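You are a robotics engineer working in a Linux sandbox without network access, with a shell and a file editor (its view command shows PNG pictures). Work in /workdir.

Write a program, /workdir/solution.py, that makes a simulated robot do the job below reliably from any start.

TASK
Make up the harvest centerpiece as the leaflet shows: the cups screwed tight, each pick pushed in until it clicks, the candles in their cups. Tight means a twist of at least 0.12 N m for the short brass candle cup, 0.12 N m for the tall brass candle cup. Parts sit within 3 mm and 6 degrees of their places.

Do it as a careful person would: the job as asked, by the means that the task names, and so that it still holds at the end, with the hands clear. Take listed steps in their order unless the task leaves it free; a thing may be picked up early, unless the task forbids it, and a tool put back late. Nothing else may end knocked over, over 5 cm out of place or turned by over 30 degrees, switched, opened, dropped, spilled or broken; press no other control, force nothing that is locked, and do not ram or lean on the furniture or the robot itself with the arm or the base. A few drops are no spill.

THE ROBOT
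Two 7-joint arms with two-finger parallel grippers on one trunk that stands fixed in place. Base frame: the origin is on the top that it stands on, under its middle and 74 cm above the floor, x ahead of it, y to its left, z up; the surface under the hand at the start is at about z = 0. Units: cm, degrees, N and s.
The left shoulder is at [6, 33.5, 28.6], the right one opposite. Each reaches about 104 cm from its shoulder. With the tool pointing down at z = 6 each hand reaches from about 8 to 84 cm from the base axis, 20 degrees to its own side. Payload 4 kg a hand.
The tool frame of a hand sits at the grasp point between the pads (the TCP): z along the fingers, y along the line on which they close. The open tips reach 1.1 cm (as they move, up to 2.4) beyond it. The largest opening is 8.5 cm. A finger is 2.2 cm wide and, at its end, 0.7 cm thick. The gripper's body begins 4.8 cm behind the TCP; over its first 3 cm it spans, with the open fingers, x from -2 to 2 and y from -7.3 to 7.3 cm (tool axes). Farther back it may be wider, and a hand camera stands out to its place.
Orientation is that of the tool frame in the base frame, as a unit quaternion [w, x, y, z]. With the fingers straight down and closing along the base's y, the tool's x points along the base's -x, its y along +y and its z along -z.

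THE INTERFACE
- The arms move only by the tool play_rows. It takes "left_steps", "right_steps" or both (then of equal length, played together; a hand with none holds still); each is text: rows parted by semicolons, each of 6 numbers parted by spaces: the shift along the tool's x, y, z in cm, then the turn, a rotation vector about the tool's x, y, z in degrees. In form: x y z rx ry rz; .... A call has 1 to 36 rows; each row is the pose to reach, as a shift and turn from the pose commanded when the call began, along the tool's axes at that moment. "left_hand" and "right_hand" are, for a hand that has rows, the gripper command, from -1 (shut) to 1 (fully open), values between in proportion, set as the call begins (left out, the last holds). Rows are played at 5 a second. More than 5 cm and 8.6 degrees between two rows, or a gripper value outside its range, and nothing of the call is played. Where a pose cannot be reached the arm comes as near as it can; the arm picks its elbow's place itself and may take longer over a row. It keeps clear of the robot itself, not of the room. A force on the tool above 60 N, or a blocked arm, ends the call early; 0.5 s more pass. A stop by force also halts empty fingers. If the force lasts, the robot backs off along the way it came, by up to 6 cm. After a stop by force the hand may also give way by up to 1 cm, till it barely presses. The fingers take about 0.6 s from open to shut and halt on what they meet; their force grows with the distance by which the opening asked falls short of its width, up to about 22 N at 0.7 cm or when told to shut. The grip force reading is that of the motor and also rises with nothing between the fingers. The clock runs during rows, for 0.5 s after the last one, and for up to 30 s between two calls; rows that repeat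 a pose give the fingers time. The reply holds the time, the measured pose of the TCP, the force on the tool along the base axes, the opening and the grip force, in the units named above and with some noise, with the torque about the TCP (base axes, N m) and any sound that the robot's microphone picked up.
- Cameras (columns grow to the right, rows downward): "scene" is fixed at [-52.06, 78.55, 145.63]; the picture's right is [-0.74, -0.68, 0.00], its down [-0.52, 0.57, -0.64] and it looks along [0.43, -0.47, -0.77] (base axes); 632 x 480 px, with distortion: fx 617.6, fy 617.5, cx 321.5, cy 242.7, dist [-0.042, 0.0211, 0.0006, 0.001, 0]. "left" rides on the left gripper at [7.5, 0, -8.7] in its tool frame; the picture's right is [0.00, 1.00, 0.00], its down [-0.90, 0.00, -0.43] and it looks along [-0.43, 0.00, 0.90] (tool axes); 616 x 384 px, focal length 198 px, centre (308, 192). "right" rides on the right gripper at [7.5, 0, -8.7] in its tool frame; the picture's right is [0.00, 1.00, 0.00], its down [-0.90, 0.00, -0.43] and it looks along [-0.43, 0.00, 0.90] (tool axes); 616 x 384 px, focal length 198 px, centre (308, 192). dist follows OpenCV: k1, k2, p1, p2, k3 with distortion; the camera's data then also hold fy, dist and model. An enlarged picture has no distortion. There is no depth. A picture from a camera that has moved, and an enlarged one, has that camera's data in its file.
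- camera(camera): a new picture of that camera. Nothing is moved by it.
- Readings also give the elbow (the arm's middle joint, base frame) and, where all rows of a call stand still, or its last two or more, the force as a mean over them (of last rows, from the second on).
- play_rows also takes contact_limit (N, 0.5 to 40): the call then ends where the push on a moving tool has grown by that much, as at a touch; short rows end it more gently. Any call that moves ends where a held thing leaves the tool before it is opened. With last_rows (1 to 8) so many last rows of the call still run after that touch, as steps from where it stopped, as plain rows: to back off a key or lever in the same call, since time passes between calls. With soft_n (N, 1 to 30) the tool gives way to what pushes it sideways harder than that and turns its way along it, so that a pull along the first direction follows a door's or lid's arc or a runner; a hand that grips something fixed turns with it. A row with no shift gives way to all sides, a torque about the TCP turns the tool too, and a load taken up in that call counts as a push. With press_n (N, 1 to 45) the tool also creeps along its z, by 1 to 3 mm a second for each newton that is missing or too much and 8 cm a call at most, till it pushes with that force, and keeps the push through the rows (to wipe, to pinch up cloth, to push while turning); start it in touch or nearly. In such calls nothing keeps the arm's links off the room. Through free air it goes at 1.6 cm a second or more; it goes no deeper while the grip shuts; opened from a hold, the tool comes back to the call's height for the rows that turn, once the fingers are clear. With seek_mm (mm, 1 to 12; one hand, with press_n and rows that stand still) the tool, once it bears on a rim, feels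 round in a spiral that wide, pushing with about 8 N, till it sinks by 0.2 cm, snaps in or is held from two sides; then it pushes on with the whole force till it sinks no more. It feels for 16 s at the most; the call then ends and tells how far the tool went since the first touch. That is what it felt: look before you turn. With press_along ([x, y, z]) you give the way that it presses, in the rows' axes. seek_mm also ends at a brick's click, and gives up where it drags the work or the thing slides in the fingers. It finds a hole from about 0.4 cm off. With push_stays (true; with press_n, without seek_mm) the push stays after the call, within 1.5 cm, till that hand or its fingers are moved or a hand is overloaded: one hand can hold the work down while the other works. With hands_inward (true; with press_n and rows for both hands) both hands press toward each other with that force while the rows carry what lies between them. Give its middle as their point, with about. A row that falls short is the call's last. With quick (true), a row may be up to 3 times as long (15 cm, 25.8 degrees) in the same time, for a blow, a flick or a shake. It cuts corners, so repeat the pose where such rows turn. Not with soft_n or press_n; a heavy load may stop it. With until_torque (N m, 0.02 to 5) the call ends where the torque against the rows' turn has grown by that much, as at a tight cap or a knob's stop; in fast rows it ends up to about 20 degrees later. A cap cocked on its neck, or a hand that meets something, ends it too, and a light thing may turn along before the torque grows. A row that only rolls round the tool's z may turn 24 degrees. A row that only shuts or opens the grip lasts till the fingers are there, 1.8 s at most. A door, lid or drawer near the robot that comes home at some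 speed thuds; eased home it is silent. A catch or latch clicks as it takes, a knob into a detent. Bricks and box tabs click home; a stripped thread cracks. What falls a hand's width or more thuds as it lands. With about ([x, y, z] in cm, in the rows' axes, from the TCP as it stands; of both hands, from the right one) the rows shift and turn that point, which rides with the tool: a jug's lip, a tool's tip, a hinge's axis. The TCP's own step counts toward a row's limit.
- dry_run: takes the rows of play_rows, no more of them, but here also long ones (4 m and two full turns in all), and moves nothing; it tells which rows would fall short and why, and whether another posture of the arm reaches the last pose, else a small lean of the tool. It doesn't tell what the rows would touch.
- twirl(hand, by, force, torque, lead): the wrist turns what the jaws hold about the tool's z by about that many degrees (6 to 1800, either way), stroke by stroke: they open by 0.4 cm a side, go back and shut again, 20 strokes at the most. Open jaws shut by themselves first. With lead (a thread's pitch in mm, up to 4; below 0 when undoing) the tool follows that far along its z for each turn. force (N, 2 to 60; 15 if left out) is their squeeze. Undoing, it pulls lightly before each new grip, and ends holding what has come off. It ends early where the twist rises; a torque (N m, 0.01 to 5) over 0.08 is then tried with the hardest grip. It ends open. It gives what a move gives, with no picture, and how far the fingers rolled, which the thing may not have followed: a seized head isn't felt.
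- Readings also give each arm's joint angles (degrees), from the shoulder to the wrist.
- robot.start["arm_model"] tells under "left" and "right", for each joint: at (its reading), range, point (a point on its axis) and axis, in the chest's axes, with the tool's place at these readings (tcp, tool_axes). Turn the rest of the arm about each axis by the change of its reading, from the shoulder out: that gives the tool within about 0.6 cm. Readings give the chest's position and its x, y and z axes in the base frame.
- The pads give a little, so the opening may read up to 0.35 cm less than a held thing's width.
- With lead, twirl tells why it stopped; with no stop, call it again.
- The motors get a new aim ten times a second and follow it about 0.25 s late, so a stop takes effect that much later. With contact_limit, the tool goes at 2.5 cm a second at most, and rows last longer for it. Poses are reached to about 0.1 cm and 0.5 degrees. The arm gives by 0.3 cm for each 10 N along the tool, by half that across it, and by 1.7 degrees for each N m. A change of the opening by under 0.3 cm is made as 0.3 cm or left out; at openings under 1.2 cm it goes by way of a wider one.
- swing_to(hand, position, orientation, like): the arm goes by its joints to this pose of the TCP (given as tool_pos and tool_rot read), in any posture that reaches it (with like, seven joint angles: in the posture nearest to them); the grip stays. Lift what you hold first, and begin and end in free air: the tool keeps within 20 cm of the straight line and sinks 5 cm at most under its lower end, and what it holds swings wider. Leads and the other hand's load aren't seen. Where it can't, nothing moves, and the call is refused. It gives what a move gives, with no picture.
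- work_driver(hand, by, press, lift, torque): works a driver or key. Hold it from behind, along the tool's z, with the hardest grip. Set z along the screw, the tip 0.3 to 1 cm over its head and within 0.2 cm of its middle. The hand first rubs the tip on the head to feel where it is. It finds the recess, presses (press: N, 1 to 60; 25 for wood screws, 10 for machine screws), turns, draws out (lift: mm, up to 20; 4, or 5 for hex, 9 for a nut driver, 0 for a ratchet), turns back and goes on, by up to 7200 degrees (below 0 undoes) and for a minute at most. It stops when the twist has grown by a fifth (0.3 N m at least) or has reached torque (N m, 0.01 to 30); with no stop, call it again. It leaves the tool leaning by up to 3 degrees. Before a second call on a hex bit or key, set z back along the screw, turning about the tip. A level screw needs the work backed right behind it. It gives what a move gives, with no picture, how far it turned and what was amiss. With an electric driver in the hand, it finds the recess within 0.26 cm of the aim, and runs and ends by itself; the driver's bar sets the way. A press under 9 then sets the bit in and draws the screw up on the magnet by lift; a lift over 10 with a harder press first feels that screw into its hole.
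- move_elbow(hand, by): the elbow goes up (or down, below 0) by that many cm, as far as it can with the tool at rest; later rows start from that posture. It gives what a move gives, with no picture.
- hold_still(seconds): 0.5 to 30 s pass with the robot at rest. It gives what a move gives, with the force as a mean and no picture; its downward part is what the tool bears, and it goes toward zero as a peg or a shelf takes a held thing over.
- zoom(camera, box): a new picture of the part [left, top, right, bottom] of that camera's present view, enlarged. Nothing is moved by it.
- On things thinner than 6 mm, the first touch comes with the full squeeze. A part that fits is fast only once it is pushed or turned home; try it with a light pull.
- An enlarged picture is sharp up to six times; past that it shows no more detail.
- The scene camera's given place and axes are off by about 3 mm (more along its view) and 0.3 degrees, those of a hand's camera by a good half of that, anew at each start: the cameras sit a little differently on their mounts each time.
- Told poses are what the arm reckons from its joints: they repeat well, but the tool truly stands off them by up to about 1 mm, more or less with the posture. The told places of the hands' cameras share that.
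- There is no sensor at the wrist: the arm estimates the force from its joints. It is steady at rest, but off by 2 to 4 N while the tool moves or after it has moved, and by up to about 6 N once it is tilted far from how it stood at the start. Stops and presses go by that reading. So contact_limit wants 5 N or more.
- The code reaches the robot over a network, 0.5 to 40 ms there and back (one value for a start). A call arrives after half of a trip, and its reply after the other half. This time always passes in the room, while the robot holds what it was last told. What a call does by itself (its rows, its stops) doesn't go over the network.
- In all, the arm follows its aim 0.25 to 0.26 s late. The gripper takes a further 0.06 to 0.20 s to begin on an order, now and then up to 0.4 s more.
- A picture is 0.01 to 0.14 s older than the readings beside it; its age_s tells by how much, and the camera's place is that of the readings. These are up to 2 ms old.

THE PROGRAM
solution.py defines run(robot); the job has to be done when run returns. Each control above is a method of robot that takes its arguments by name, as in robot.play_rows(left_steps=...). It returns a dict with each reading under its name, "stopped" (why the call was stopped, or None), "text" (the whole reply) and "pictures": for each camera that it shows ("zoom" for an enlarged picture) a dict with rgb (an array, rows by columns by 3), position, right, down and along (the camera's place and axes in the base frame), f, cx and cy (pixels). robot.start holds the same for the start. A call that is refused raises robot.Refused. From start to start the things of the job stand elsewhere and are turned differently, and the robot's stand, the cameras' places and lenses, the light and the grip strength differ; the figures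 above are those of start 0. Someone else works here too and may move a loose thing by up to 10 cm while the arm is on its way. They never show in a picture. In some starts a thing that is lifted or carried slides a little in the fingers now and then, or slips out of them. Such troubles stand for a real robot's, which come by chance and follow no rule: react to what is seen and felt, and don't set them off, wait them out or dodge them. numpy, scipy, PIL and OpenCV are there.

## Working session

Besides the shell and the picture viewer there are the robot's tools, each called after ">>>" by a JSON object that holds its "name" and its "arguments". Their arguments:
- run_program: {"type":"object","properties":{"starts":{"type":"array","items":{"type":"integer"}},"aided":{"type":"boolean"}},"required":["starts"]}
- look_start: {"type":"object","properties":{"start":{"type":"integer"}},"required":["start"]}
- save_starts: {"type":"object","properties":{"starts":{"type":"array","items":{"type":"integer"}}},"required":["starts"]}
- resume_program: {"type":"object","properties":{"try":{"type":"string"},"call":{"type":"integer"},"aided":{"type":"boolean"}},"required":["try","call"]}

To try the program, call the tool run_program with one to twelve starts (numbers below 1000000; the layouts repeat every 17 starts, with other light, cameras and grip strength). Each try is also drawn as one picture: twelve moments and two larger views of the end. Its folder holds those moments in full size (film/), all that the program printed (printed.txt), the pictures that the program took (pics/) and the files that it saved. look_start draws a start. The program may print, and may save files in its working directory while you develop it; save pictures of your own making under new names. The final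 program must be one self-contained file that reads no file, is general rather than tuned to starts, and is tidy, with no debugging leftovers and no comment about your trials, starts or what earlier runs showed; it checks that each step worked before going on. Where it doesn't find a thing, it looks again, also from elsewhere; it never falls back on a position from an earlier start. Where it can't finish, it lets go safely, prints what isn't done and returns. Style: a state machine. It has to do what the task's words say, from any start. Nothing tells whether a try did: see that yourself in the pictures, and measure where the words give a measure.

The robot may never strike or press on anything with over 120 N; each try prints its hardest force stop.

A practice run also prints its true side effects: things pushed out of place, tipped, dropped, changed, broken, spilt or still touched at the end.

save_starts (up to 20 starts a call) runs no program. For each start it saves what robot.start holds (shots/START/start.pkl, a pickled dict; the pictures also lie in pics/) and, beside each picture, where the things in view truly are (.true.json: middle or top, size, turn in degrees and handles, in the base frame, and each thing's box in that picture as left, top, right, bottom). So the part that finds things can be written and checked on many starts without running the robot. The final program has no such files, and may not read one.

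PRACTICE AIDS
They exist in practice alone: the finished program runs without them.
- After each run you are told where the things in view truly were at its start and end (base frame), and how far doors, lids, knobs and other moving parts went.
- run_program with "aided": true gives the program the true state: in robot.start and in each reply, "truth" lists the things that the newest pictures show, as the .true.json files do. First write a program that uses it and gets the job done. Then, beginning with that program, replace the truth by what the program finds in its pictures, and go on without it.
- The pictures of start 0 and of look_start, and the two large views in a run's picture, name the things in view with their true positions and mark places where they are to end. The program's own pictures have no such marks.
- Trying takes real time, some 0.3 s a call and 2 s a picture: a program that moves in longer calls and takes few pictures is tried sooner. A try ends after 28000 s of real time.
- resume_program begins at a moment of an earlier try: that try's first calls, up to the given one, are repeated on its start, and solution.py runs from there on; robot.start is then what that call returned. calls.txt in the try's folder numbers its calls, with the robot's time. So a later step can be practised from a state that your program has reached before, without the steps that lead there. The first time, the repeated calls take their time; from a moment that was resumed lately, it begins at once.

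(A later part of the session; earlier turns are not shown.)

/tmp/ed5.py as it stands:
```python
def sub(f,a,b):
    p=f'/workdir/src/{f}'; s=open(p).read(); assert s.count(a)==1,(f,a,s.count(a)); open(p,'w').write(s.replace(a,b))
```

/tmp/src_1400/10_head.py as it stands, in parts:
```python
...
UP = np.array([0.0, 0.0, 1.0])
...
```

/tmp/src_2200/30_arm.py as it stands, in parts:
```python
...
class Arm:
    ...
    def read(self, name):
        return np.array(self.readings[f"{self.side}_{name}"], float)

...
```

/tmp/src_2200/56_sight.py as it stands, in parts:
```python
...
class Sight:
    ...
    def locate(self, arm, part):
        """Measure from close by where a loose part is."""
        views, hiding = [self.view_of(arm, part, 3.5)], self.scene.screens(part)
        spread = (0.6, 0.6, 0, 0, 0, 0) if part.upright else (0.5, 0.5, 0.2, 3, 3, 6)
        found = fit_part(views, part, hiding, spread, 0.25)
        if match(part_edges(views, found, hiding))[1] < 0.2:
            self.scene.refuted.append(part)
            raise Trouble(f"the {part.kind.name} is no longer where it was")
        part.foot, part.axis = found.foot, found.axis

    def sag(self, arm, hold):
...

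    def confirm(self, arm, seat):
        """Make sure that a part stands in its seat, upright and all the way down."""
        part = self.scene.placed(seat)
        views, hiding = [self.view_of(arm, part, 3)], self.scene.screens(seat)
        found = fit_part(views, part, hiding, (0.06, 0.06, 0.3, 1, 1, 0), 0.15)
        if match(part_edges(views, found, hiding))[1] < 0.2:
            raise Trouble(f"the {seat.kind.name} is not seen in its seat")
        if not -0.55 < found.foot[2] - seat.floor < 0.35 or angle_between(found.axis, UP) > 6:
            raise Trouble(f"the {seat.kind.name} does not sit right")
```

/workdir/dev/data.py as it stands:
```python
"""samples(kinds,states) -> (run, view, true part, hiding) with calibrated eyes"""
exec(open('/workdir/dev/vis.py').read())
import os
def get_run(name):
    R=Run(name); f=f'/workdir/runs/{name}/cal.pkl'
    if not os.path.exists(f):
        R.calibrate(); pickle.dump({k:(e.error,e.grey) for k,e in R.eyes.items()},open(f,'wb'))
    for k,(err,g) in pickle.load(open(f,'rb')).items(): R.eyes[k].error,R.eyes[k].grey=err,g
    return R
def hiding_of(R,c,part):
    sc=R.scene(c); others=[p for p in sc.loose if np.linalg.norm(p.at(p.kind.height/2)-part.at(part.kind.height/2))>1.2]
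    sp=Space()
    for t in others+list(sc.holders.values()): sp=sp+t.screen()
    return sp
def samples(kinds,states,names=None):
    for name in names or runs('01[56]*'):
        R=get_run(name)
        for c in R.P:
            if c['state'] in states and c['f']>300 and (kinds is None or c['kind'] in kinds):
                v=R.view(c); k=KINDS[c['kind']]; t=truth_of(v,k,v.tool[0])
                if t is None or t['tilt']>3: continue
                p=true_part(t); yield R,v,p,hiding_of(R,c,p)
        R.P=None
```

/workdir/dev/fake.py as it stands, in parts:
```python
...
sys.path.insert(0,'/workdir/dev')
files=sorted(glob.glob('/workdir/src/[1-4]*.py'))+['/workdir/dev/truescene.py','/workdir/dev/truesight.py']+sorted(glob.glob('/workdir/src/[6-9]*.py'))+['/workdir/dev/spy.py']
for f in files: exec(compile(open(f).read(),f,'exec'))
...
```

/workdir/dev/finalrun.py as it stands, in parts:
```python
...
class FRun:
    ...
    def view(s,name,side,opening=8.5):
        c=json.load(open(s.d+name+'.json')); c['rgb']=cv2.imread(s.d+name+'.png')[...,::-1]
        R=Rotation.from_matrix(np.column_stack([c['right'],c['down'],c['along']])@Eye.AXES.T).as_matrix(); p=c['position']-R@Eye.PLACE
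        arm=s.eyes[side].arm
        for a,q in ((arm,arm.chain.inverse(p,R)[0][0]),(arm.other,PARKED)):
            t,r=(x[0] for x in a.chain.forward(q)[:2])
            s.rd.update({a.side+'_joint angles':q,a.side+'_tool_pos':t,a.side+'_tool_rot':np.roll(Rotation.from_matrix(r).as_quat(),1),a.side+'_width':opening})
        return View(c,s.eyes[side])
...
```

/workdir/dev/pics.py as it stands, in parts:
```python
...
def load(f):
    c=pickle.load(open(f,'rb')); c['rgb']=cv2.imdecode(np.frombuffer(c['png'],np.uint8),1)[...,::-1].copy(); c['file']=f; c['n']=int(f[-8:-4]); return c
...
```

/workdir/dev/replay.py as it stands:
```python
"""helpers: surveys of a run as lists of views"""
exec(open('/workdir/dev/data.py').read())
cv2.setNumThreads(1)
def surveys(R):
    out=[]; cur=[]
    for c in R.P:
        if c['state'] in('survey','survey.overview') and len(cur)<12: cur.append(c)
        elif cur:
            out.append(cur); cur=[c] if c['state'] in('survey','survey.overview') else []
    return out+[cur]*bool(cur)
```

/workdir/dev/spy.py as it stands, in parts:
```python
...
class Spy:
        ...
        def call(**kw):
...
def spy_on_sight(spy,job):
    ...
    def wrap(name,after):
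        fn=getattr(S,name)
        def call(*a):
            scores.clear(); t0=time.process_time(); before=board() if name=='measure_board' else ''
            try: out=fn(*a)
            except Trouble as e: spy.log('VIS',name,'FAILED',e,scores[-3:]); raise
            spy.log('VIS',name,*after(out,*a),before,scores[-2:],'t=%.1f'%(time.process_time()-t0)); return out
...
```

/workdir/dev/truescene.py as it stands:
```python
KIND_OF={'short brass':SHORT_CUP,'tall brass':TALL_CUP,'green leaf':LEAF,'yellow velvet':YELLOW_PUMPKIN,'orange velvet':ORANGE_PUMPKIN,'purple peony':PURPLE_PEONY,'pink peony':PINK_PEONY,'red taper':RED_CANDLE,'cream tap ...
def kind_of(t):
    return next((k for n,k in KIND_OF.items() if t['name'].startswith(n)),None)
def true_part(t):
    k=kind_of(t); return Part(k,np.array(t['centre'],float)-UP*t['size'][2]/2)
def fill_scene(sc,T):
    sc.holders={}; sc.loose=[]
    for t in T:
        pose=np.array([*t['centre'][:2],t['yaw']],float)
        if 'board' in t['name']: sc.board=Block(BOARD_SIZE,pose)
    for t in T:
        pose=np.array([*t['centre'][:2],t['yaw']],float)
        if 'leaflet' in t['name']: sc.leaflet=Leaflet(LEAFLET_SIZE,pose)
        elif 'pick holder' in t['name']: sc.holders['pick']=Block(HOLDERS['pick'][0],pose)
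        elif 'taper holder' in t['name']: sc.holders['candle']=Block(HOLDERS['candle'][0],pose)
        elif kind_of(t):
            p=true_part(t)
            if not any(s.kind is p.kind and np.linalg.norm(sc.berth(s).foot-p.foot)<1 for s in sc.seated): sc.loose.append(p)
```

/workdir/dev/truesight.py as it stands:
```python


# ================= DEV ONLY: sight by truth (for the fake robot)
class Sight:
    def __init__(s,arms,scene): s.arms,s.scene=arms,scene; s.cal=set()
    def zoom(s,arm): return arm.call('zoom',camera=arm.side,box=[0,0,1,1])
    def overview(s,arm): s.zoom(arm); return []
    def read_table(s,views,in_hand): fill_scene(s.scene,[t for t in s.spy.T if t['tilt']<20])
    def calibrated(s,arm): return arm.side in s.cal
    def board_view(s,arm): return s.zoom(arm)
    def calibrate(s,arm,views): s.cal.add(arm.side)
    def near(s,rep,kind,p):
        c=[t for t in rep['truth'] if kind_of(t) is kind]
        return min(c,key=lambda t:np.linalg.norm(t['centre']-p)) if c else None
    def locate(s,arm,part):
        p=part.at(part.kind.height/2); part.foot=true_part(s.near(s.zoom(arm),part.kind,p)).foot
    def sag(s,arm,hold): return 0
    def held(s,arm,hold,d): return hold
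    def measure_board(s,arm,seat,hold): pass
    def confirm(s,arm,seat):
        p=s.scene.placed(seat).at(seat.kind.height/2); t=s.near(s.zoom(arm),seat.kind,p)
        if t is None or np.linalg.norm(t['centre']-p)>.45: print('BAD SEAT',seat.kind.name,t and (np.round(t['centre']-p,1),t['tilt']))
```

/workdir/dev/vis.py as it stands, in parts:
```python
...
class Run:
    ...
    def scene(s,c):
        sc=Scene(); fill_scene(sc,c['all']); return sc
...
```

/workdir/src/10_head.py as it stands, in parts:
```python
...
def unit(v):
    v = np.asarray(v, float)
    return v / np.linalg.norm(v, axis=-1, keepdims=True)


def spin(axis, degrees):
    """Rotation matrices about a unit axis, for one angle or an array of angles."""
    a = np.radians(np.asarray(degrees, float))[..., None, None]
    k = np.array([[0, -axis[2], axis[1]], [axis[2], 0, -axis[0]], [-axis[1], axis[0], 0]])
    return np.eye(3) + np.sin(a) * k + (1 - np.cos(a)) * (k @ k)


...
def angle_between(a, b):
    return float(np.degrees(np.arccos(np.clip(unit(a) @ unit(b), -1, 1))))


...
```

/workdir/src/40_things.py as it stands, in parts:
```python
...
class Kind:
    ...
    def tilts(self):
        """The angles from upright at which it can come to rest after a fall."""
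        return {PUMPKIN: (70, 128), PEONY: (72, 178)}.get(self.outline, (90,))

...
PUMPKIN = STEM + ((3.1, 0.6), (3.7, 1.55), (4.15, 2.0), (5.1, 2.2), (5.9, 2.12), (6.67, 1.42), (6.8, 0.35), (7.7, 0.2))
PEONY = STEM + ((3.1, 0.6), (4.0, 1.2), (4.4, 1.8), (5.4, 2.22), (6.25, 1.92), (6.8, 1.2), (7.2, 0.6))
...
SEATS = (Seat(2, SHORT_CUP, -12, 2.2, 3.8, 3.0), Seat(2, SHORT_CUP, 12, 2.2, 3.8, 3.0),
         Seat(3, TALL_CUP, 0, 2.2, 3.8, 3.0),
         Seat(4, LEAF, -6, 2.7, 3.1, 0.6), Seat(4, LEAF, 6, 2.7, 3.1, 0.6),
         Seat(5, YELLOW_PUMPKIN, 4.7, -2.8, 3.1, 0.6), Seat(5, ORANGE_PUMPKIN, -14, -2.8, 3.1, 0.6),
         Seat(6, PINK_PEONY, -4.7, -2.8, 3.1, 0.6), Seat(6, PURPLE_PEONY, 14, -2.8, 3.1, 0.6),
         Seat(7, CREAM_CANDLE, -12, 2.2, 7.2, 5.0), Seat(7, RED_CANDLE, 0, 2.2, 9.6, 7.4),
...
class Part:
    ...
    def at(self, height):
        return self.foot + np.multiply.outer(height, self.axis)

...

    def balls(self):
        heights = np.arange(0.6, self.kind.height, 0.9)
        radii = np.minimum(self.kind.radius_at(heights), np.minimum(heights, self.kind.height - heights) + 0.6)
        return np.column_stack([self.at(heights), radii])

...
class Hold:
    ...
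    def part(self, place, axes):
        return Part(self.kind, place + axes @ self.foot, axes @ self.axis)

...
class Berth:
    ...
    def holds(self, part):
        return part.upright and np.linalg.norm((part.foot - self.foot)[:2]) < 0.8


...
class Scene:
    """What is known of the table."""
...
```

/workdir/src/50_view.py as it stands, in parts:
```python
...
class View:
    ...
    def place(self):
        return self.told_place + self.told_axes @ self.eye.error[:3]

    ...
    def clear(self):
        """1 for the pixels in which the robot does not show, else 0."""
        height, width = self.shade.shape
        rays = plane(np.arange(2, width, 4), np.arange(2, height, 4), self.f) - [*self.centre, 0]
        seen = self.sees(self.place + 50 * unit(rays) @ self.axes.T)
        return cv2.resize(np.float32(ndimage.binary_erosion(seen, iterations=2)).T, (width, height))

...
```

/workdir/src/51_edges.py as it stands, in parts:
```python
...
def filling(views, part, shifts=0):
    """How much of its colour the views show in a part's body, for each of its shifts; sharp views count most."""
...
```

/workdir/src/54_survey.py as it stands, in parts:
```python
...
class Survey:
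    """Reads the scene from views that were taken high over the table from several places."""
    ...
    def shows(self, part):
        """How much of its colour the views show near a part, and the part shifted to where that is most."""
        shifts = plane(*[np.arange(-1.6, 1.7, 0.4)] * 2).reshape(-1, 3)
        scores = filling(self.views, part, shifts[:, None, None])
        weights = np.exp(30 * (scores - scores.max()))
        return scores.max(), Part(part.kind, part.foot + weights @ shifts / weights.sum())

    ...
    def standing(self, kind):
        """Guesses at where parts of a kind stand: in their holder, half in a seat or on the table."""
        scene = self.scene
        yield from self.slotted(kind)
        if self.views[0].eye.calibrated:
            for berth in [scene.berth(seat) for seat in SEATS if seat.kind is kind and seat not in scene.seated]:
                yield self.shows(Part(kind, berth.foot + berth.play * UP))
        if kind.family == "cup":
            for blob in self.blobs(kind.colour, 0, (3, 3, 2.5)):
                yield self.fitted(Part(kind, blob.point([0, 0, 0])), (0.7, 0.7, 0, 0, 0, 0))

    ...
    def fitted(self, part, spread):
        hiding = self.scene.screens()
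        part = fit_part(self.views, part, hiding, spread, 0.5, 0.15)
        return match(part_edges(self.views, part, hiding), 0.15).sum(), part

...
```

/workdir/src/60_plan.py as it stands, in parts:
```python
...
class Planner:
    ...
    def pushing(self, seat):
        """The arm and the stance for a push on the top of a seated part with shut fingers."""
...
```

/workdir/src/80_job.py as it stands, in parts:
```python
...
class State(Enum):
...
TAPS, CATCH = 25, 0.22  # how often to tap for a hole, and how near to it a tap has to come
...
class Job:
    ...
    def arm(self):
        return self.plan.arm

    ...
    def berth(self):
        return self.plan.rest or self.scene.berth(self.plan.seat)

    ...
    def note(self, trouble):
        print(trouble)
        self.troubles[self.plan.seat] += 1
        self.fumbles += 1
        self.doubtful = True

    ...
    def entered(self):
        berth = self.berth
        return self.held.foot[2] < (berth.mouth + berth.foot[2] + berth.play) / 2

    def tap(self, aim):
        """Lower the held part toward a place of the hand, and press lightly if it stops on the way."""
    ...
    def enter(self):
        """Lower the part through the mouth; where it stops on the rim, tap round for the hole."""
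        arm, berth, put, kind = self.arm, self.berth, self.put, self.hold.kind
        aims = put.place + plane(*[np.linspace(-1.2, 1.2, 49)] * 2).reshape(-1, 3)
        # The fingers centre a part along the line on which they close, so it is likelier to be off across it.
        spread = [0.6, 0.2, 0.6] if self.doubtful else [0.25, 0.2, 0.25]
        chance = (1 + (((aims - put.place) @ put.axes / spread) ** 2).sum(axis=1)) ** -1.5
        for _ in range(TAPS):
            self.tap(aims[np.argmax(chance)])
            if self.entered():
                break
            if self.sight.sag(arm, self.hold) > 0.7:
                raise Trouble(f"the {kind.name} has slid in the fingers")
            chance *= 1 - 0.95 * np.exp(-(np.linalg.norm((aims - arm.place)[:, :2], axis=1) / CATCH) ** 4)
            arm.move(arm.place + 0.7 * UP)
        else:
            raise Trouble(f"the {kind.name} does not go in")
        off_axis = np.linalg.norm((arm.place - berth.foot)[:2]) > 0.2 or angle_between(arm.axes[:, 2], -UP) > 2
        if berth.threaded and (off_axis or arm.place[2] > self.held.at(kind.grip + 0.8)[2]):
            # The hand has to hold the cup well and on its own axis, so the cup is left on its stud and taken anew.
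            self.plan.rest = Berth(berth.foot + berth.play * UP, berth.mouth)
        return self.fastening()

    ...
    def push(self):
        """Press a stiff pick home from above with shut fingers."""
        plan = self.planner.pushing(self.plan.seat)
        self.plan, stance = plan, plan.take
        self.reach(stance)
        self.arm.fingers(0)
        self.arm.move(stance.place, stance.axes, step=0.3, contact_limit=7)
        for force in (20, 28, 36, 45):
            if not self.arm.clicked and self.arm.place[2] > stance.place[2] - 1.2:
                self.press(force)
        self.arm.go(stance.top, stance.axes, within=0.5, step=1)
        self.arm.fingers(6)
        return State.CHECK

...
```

```bash
cd /workdir; cat > /tmp/e.py <<'EOF'
exec(open('/tmp/ed5.py').read())
sub('40_things.py','{PUMPKIN: (70, 128), PEONY: (72, 178)}','{PUMPKIN: (66, 128), PEONY: (68, 88, 178)}')
sub('40_things.py','''    def balls(self):
''','''    def settled(self):
        """The fallen part, turned to a tilt at which it rests freely if one is near."""
        miss = min(np.subtract(self.kind.tilts, angle_between(self.axis, UP)), key=abs)
        turn = spin(unit(np.cross(UP, self.axis)), miss if abs(miss) < 7 else 0)
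        return Part(self.kind, self.middle + turn @ (self.foot - self.middle), turn @ self.axis)

    def balls(self):
''')
sub('56_sight.py','''        part.foot, part.axis = found.foot, found.axis
''','''        found = found if part.upright else found.settled()
        part.foot, part.axis = found.foot, found.axis
''')
sub('56_sight.py','''    def confirm(self, arm, seat):
        """Make sure that a part stands in its seat, upright and all the way down."""''','''    def confirm(self, arm, seat, home=True):
        """Make sure that a part stands in its seat; with `home`, that it is upright and all the way down."""''')
sub('56_sight.py','''        if not -0.55 < found.foot[2] - seat.floor < 0.35 or angle_between(found.axis, UP) > 6:''',
'''        if home and not (-0.55 < found.foot[2] - seat.floor < 0.35 and angle_between(found.axis, UP) < 6):''')
sub('80_job.py','''        plan = self.planner.pushing(self.plan.seat)
''','''        self.sight.confirm(self.arm, self.plan.seat, home=False)
        plan = self.planner.pushing(self.plan.seat)
''')
sub('54_survey.py','''                yield self.shows(Part(kind, berth.foot + berth.play * UP))
''','''                half_in = Part(kind, berth.foot + berth.play * UP)
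                yield filling(self.views, half_in), half_in
''')
sub('80_job.py','''        for _ in range(TAPS):
            self.tap(aims[np.argmax(chance)])
            if self.entered():
                break
''','''        stops = []
        for _ in range(TAPS):
            self.tap(aims[np.argmax(chance)])
            if self.entered():
                break
            stops.append(arm.place[2])
            if kind.family == "pick" and stops[-1] < stops[0] - 0.25:
                self.note(f"the {kind.name} keels over in the fingers")
                return State.LET_GO
''')
EOF
python3 /tmp/e.py; sed -i 's/def confirm(s,arm,seat):/def confirm(s,arm,seat,home=True):/' dev/truesight.py
python3 - <<'EOF'
p='/workdir/dev/spy.py'; s=open(p).read()
s=s.replace("def call(*a):\n            scores.clear()","def call(*a,**kw):\n            scores.clear()").replace("try: out=fn(*a)\n","try: out=fn(*a,**kw)\n"); open(p,'w').write(s)
EOF
cat > dev/evalhalf.py <<'EOF'
exec(open('/workdir/dev/replay.py').read())
res={}
for name in sys.argv[1:]:
    R=get_run(name); SS=[s for s in surveys(R) if len(s)>=8][1:]; R.P=None
    for P in SS[::max(1,len(SS)//4)]+[s for s in SS if name[:3]=='025' and s[-1]['n'] in(222,284)]:
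        V=[R.view(c) for c in P]; c=P[-1]; sc=R.scene(c)
        for i,seat in enumerate(SEATS):
            b=sc.berth(seat); p=Part(seat.kind,b.foot); t=[t for t in c['all'] if kind_of(t) is seat.kind and np.linalg.norm(t['centre']-p.at(p.kind.height/2))<4]
            lab='empty' if not t else 'in' if t[0]['tilt']<5 else 'fallen'
            res.setdefault((seat.kind.name,lab),[]).append(round(float(filling(V,p)),2))
for k in sorted(res): print(k,len(res[k]),sorted(res[k],reverse=k[1]!='in')[:4])
EOF
cp runs/023_start62/cal.pkl runs/025_start62/
(OMP_NUM_THREADS=1 timeout 540 python3 dev/evalhalf.py 025_start62 023_start61 023_start63 020_start35 020_start36 020_start37 > /tmp/a.txt 2>&1 &
OMP_NUM_THREADS=1 timeout 540 python3 dev/evalhalf.py 023_start64 023_start66 020_start39 020_start40 020_start41 020_start47 020_start48 020_start50 > /tmp/b.txt 2>&1; wait); paste /tmp/a.txt /tmp/b.txt
```

```text
('cream candle', 'empty') 33 [0.05, 0.04, 0.03, 0.02]	('cream candle', 'empty') 24 [0.06, 0.04, 0.04, 0.03]
('cream candle', 'in') 7 [0.79, 0.84, 0.85, 0.85]	('cream candle', 'in') 20 [0.82, 0.82, 0.82, 0.83]
('leaf pick', 'empty') 6 [0.37, 0.36, 0.24, 0.17]	('leaf pick', 'empty') 9 [0.43, 0.41, 0.29, 0.27]
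('leaf pick', 'in') 34 [0.78, 0.82, 0.86, 0.93]	('leaf pick', 'in') 35 [0.71, 0.72, 0.73, 0.79]
('orange pumpkin', 'empty') 6 [0.0, 0.0, 0.0, 0.0]	('orange pumpkin', 'empty') 6 [0.0, 0.0, 0.0, 0.0]
('orange pumpkin', 'in') 14 [0.9, 0.94, 0.98, 0.98]	('orange pumpkin', 'in') 16 [0.71, 0.78, 0.8, 0.8]
('pink peony', 'empty') 11 [0.03, 0.03, 0.02, 0.02]	('pink peony', 'empty') 7 [0.02, 0.01, 0.01, 0.01]
('pink peony', 'in') 9 [0.95, 0.96, 0.98, 0.98]	('pink peony', 'in') 15 [0.72, 0.8, 0.88, 0.92]
('purple peony', 'empty') 9 [0.0, 0.0, 0.0, 0.0]	('purple peony', 'empty') 9 [0.0, 0.0, 0.0, 0.0]
('purple peony', 'fallen') 3 [0.62, 0.62, 0.57]	('purple peony', 'in') 13 [0.37, 0.6, 0.93, 0.96]
('purple peony', 'in') 8 [0.53, 0.6, 0.96, 1.0]	('red candle', 'empty') 11 [0.03, 0.01, 0.01, 0.01]
('red candle', 'empty') 16 [0.06, 0.03, 0.03, 0.02]	('red candle', 'in') 11 [0.92, 0.93, 0.94, 0.94]
('red candle', 'in') 4 [0.95, 0.95, 0.96, 0.96]	('short cup', 'empty') 4 [0.06, 0.05, 0.02, 0.0]
('short cup', 'empty') 4 [0.1, 0.05, 0.04, 0.03]	('short cup', 'in') 40 [0.32, 0.37, 0.4, 0.43]
('short cup', 'in') 36 [0.2, 0.36, 0.41, 0.45]	('tall cup', 'empty') 4 [0.09, 0.07, 0.06, 0.05]
('tall cup', 'empty') 3 [0.17, 0.09, 0.07]	('tall cup', 'in') 18 [0.46, 0.52, 0.54, 0.55]
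('tall cup', 'in') 17 [0.49, 0.54, 0.58, 0.58]	('yellow pumpkin', 'empty') 6 [0.33, 0.32, 0.26, 0.25]
('yellow pumpkin', 'empty') 3 [0.3, 0.25, 0.25]	('yellow pumpkin', 'in') 16 [0.59, 0.61, 0.68, 0.72]
('yellow pumpkin', 'in') 17 [0.77, 0.9, 0.93, 0.93]	
```

```bash
cd /workdir; cat > dev/evalhalf.py <<'EOF'
exec(open('/workdir/dev/replay.py').read())
res={}
for name in sys.argv[2:]:
    R=get_run(name); SS=[s for s in surveys(R) if len(s)>=8][1:]; R.P=None
    for P in SS[::max(1,len(SS)//4)]+[s for s in SS if name[:3]=='025' and s[-1]['n'] in(222,284)]:
        V=[R.view(c) for c in P]; c=P[-1]; sc=Scene(); sc.seated=[SEATS[i] for i in c['seated']]; fill_scene(sc,c['all']); sc.loose=[]; S=Survey(V,sc); all_=list(sc.seated)
        for i,seat in enumerate(SEATS):
            b=sc.berth(seat); p=Part(seat.kind,b.foot); t=[t for t in c['all'] if kind_of(t) is seat.kind and np.linalg.norm(t['centre']-p.at(p.kind.height/2))<4]
            lab='empty' if not t else 'in' if t[0]['tilt']<5 else 'fallen'
            if seat.kind.family=='cup' and any(s.kind.family=='candle' and s.u==seat.u for s in all_): continue
            sc.seated=[s for s in all_ if s is not seat]
            res.setdefault((seat.kind.name,lab),[]).append((S.shows(p)[0],S.fitted(p,(.15,.15,.3,0,0,0))[0]))
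pickle.dump(res,open(sys.argv[1],'wb'))
EOF
(OMP_NUM_THREADS=1 timeout 560 python3 dev/evalhalf.py /tmp/h1.pkl 025_start62 023_start61 023_start63 020_start35 020_start36 020_start37 > /tmp/a.txt 2>&1 &
OMP_NUM_THREADS=1 timeout 560 python3 dev/evalhalf.py /tmp/h2.pkl 023_start64 023_start66 020_start39 020_start40 020_start41 020_start47 020_start48 020_start50 > /tmp/b.txt 2>&1; wait); cat /tmp/a.txt /tmp/b.txt; python3 - <<'EOF'
import pickle,numpy as np
a,b=(pickle.load(open(f'/tmp/h{k}.pkl','rb')) for k in (1,2))
for k in sorted({*a,*b}):
    A=np.sort(np.array(a.get(k,[])+b.get(k,[])),axis=0); A=A if k[1]=='in' else A[::-1]
    print(k,len(A),'shows',A[:4,0].round(2),'fit',A[:4,1].round(2),'med',np.median(A,axis=0).round(2))
EOF
```

```text
('cream candle', 'empty') 57 shows [0.15 0.11 0.11 0.11] fit [0.44 0.4  0.4  0.4 ] med [0.04 0.31]
('cream candle', 'in') 27 shows [0.8  0.84 0.84 0.84] fit [0.92 0.92 0.92 0.95] med [0.86 1.02]
('leaf pick', 'empty') 15 shows [0.61 0.61 0.58 0.58] fit [0.51 0.38 0.36 0.35] med [0.51 0.32]
('leaf pick', 'in') 69 shows [0.73 0.75 0.76 0.83] fit [0.72 0.73 0.75 0.75] med [0.97 0.86]
('orange pumpkin', 'empty') 12 shows [0.25 0.23 0.18 0.18] fit [0.41 0.35 0.35 0.35] med [0.17 0.25]
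('orange pumpkin', 'in') 30 shows [0.78 0.78 0.81 0.89] fit [0.83 0.84 0.85 0.86] med [0.99 0.9 ]
('pink peony', 'empty') 18 shows [0.07 0.07 0.06 0.06] fit [0.33 0.31 0.31 0.31] med [0.05 0.3 ]
('pink peony', 'in') 24 shows [0.76 0.86 0.9  0.96] fit [0.87 0.88 0.91 0.92] med [0.99 0.98]
('purple peony', 'empty') 18 shows [0. 0. 0. 0.] fit [0.41 0.32 0.31 0.3 ] med [0.   0.27]
('purple peony', 'fallen') 3 shows [0.99 0.98 0.98] fit [1.05 1.05 0.99] med [0.98 1.05]
('purple peony', 'in') 21 shows [0.44 0.53 0.78 0.79] fit [0.66 0.89 0.91 0.94] med [0.99 1.06]
('red candle', 'empty') 27 shows [0.44 0.37 0.27 0.14] fit [0.42 0.42 0.41 0.4 ] med [0.06 0.35]
('red candle', 'in') 15 shows [0.92 0.93 0.94 0.94] fit [0.95 0.98 0.99 1.  ] med [0.95 1.04]
('short cup', 'empty') 8 shows [0.73 0.53 0.5  0.44] fit [0.4  0.33 0.32 0.29] med [0.43 0.28]
('short cup', 'in') 49 shows [0.56 0.61 0.61 0.62] fit [0.58 0.6  0.62 0.62] med [0.94 0.67]
('tall cup', 'empty') 7 shows [0.51 0.45 0.41 0.39] fit [0.36 0.36 0.34 0.33] med [0.39 0.33]
('tall cup', 'in') 20 shows [0.75 0.75 0.96 0.96] fit [0.59 0.59 0.61 0.63] med [0.99 0.67]
('yellow pumpkin', 'empty') 9 shows [0.5  0.47 0.47 0.46] fit [0.41 0.41 0.39 0.38] med [0.46 0.37]
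('yellow pumpkin', 'in') 33 shows [0.73 0.76 0.77 0.78] fit [0.71 0.77 0.78 0.79] med [1.   0.89]
```

```bash
cd /workdir; cat > /tmp/e.py <<'EOF'
exec(open('/tmp/ed5.py').read())
sub('54_survey.py','''                half_in = Part(kind, berth.foot + berth.play * UP)
                yield filling(self.views, half_in), half_in
''','''                score, part = self.shows(Part(kind, berth.foot + berth.play * UP))
                yield score * berth.holds(part), part
''')
EOF
python3 /tmp/e.py; sed -i 's/(S.shows(p)\[0\],S.fitted(p,(.15,.15,.3,0,0,0))\[0\])/(lambda r:(r[0]*b.holds(r[1]),np.linalg.norm(r[1].foot-p.foot)))(S.shows(p))/' dev/evalhalf.py
(OMP_NUM_THREADS=1 timeout 560 python3 dev/evalhalf.py /tmp/h1.pkl 025_start62 023_start61 023_start63 020_start35 020_start36 020_start37 > /tmp/a.txt 2>&1 &
OMP_NUM_THREADS=1 timeout 560 python3 dev/evalhalf.py /tmp/h2.pkl 023_start64 023_start66 020_start39 020_start40 020_start41 020_start47 020_start48 020_start50 > /tmp/b.txt 2>&1; wait); cat /tmp/a.txt /tmp/b.txt; python3 - <<'EOF'
import pickle,numpy as np
a,b=(pickle.load(open(f'/tmp/h{k}.pkl','rb')) for k in (1,2))
for k in sorted({*a,*b}):
    A=np.sort(np.array(a.get(k,[])+b.get(k,[])),axis=0)
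    print(k,len(A),'score',(A if k[1]=='in' else A[::-1])[:5,0].round(2),'shift',(A[::-1] if k[1]=='in' else A)[:5,1].round(2),'med',np.median(A,axis=0).round(2))
EOF
```

```text
('cream candle', 'empty') 57 score [0.15 0.11 0.11 0.11 0.11] shift [0.01 0.02 0.02 0.02 0.02] med [0.04 0.12]
('cream candle', 'in') 27 score [0.8  0.84 0.84 0.84 0.84] shift [0.35 0.32 0.3  0.28 0.27] med [0.86 0.19]
('leaf pick', 'empty') 15 score [0.31 0.19 0.   0.   0.  ] shift [0.48 0.62 0.86 0.99 1.1 ] med [0.   1.23]
('leaf pick', 'in') 69 score [0.73 0.75 0.76 0.83 0.85] shift [0.5  0.44 0.39 0.38 0.37] med [0.97 0.15]
('orange pumpkin', 'empty') 12 score [0. 0. 0. 0. 0.] shift [1.13 1.3  1.34 1.35 1.36] med [0.   1.37]
('orange pumpkin', 'in') 30 score [0.78 0.78 0.81 0.89 0.89] shift [0.41 0.4  0.38 0.32 0.28] med [0.99 0.19]
('pink peony', 'empty') 18 score [0.07 0.07 0.06 0.06 0.06] shift [0.21 0.22 0.27 0.28 0.3 ] med [0.05 0.41]
('pink peony', 'in') 24 score [0.76 0.86 0.9  0.96 0.96] shift [0.42 0.39 0.34 0.33 0.32] med [0.99 0.18]
('purple peony', 'empty') 18 score [0. 0. 0. 0. 0.] shift [0.01 0.02 0.02 0.02 0.02] med [0.   0.02]
('purple peony', 'fallen') 3 score [0. 0. 0.] shift [1.38 1.38 1.58] med [0.   1.38]
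('purple peony', 'in') 21 score [0.44 0.53 0.78 0.79 0.94] shift [0.72 0.66 0.55 0.2  0.2 ] med [0.99 0.08]
('red candle', 'empty') 27 score [0.08 0.07 0.07 0.07 0.07] shift [0.1  0.11 0.12 0.14 0.18] med [0.04 0.32]
('red candle', 'in') 15 score [0.92 0.93 0.94 0.94 0.95] shift [0.32 0.25 0.16 0.11 0.11] med [0.95 0.09]
('short cup', 'empty') 8 score [0. 0. 0. 0. 0.] shift [1.94 2.06 2.09 2.16 2.19] med [0.   2.17]
('short cup', 'in') 49 score [0. 0. 0. 0. 0.] shift [1.73 1.01 0.92 0.81 0.81] med [0.94 0.28]
('tall cup', 'empty') 7 score [0. 0. 0. 0. 0.] shift [1.74 1.8  1.81 1.97 1.99] med [0.   1.97]
('tall cup', 'in') 20 score [0.75 0.75 0.96 0.96 0.97] shift [0.33 0.28 0.27 0.26 0.26] med [0.99 0.15]
('yellow pumpkin', 'empty') 9 score [0. 0. 0. 0. 0.] shift [1.36 1.38 1.41 1.41 1.43] med [0.   1.43]
('yellow pumpkin', 'in') 33 score [0.   0.76 0.77 0.78 0.81] shift [1.23 0.6  0.45 0.41 0.38] med [1.  0.2]
```

```bash
cd /workdir; ls; ls src dev; wc -l src/*.py solution.py; cat dev/build.sh; cmp solution.py /tmp/final_021.py && echo same
```

```text
dev
pics
runs
shots
solution.py
src
start0
dev:
a.png
b.png
build.sh
data.py
e1.py
e2.py
e3.py
e4.py
e5.py
e6.py
e7.py
e8.py
evalfallen.py
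evalfit.py
evalhalf.py
evalheld.py
evalheld2.py
evalheld3.py
evallying.py
evalmiss.py
evalslide.py
evalslots.py
evalsurvey.py
expl.py
fake.py
finalrun.py
held.png
kin.py
layouts.py
leaf.py
lg.sh
lib0.py
locate.png
m0.png
m12.png
m6.png
margins.py
mc.py
mc2.py
meddle.py
mont.py
offline.py
pics.py
reach.py
refine.py
replay.py
resume.py
slides.py
spy.py
sub.py
taps.py
truescene.py
truesight.py
truthworld.py
u.py
vis.py
vs.sh
x1.py

src:
10_head.py
20_kin.py
30_arm.py
40_things.py
50_view.py
51_edges.py
52_fixtures.py
54_survey.py
56_sight.py
60_plan.py
80_job.py
    59 src/10_head.py
   164 src/20_kin.py
   186 src/30_arm.py
   285 src/40_things.py
   156 src/50_view.py
   121 src/51_edges.py
   110 src/52_fixtures.py
   103 src/54_survey.py
   101 src/56_sight.py
   266 src/60_plan.py
   408 src/80_job.py
  1801 solution.py
  3760 total
#!/bin/bash
# build.sh true|dev|final
cd /workdir
case $1 in
true) cat src/[1-4]*.py dev/truescene.py dev/truesight.py src/[6-9]*.py dev/spy.py > solution.py;;
dev) cat src/*.py dev/truescene.py dev/spy.py $2 > solution.py;;
final) cat src/*.py > solution.py;;
esac
python3 -c "import ast;ast.parse(open('solution.py').read())" && wc -l solution.py
same
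```

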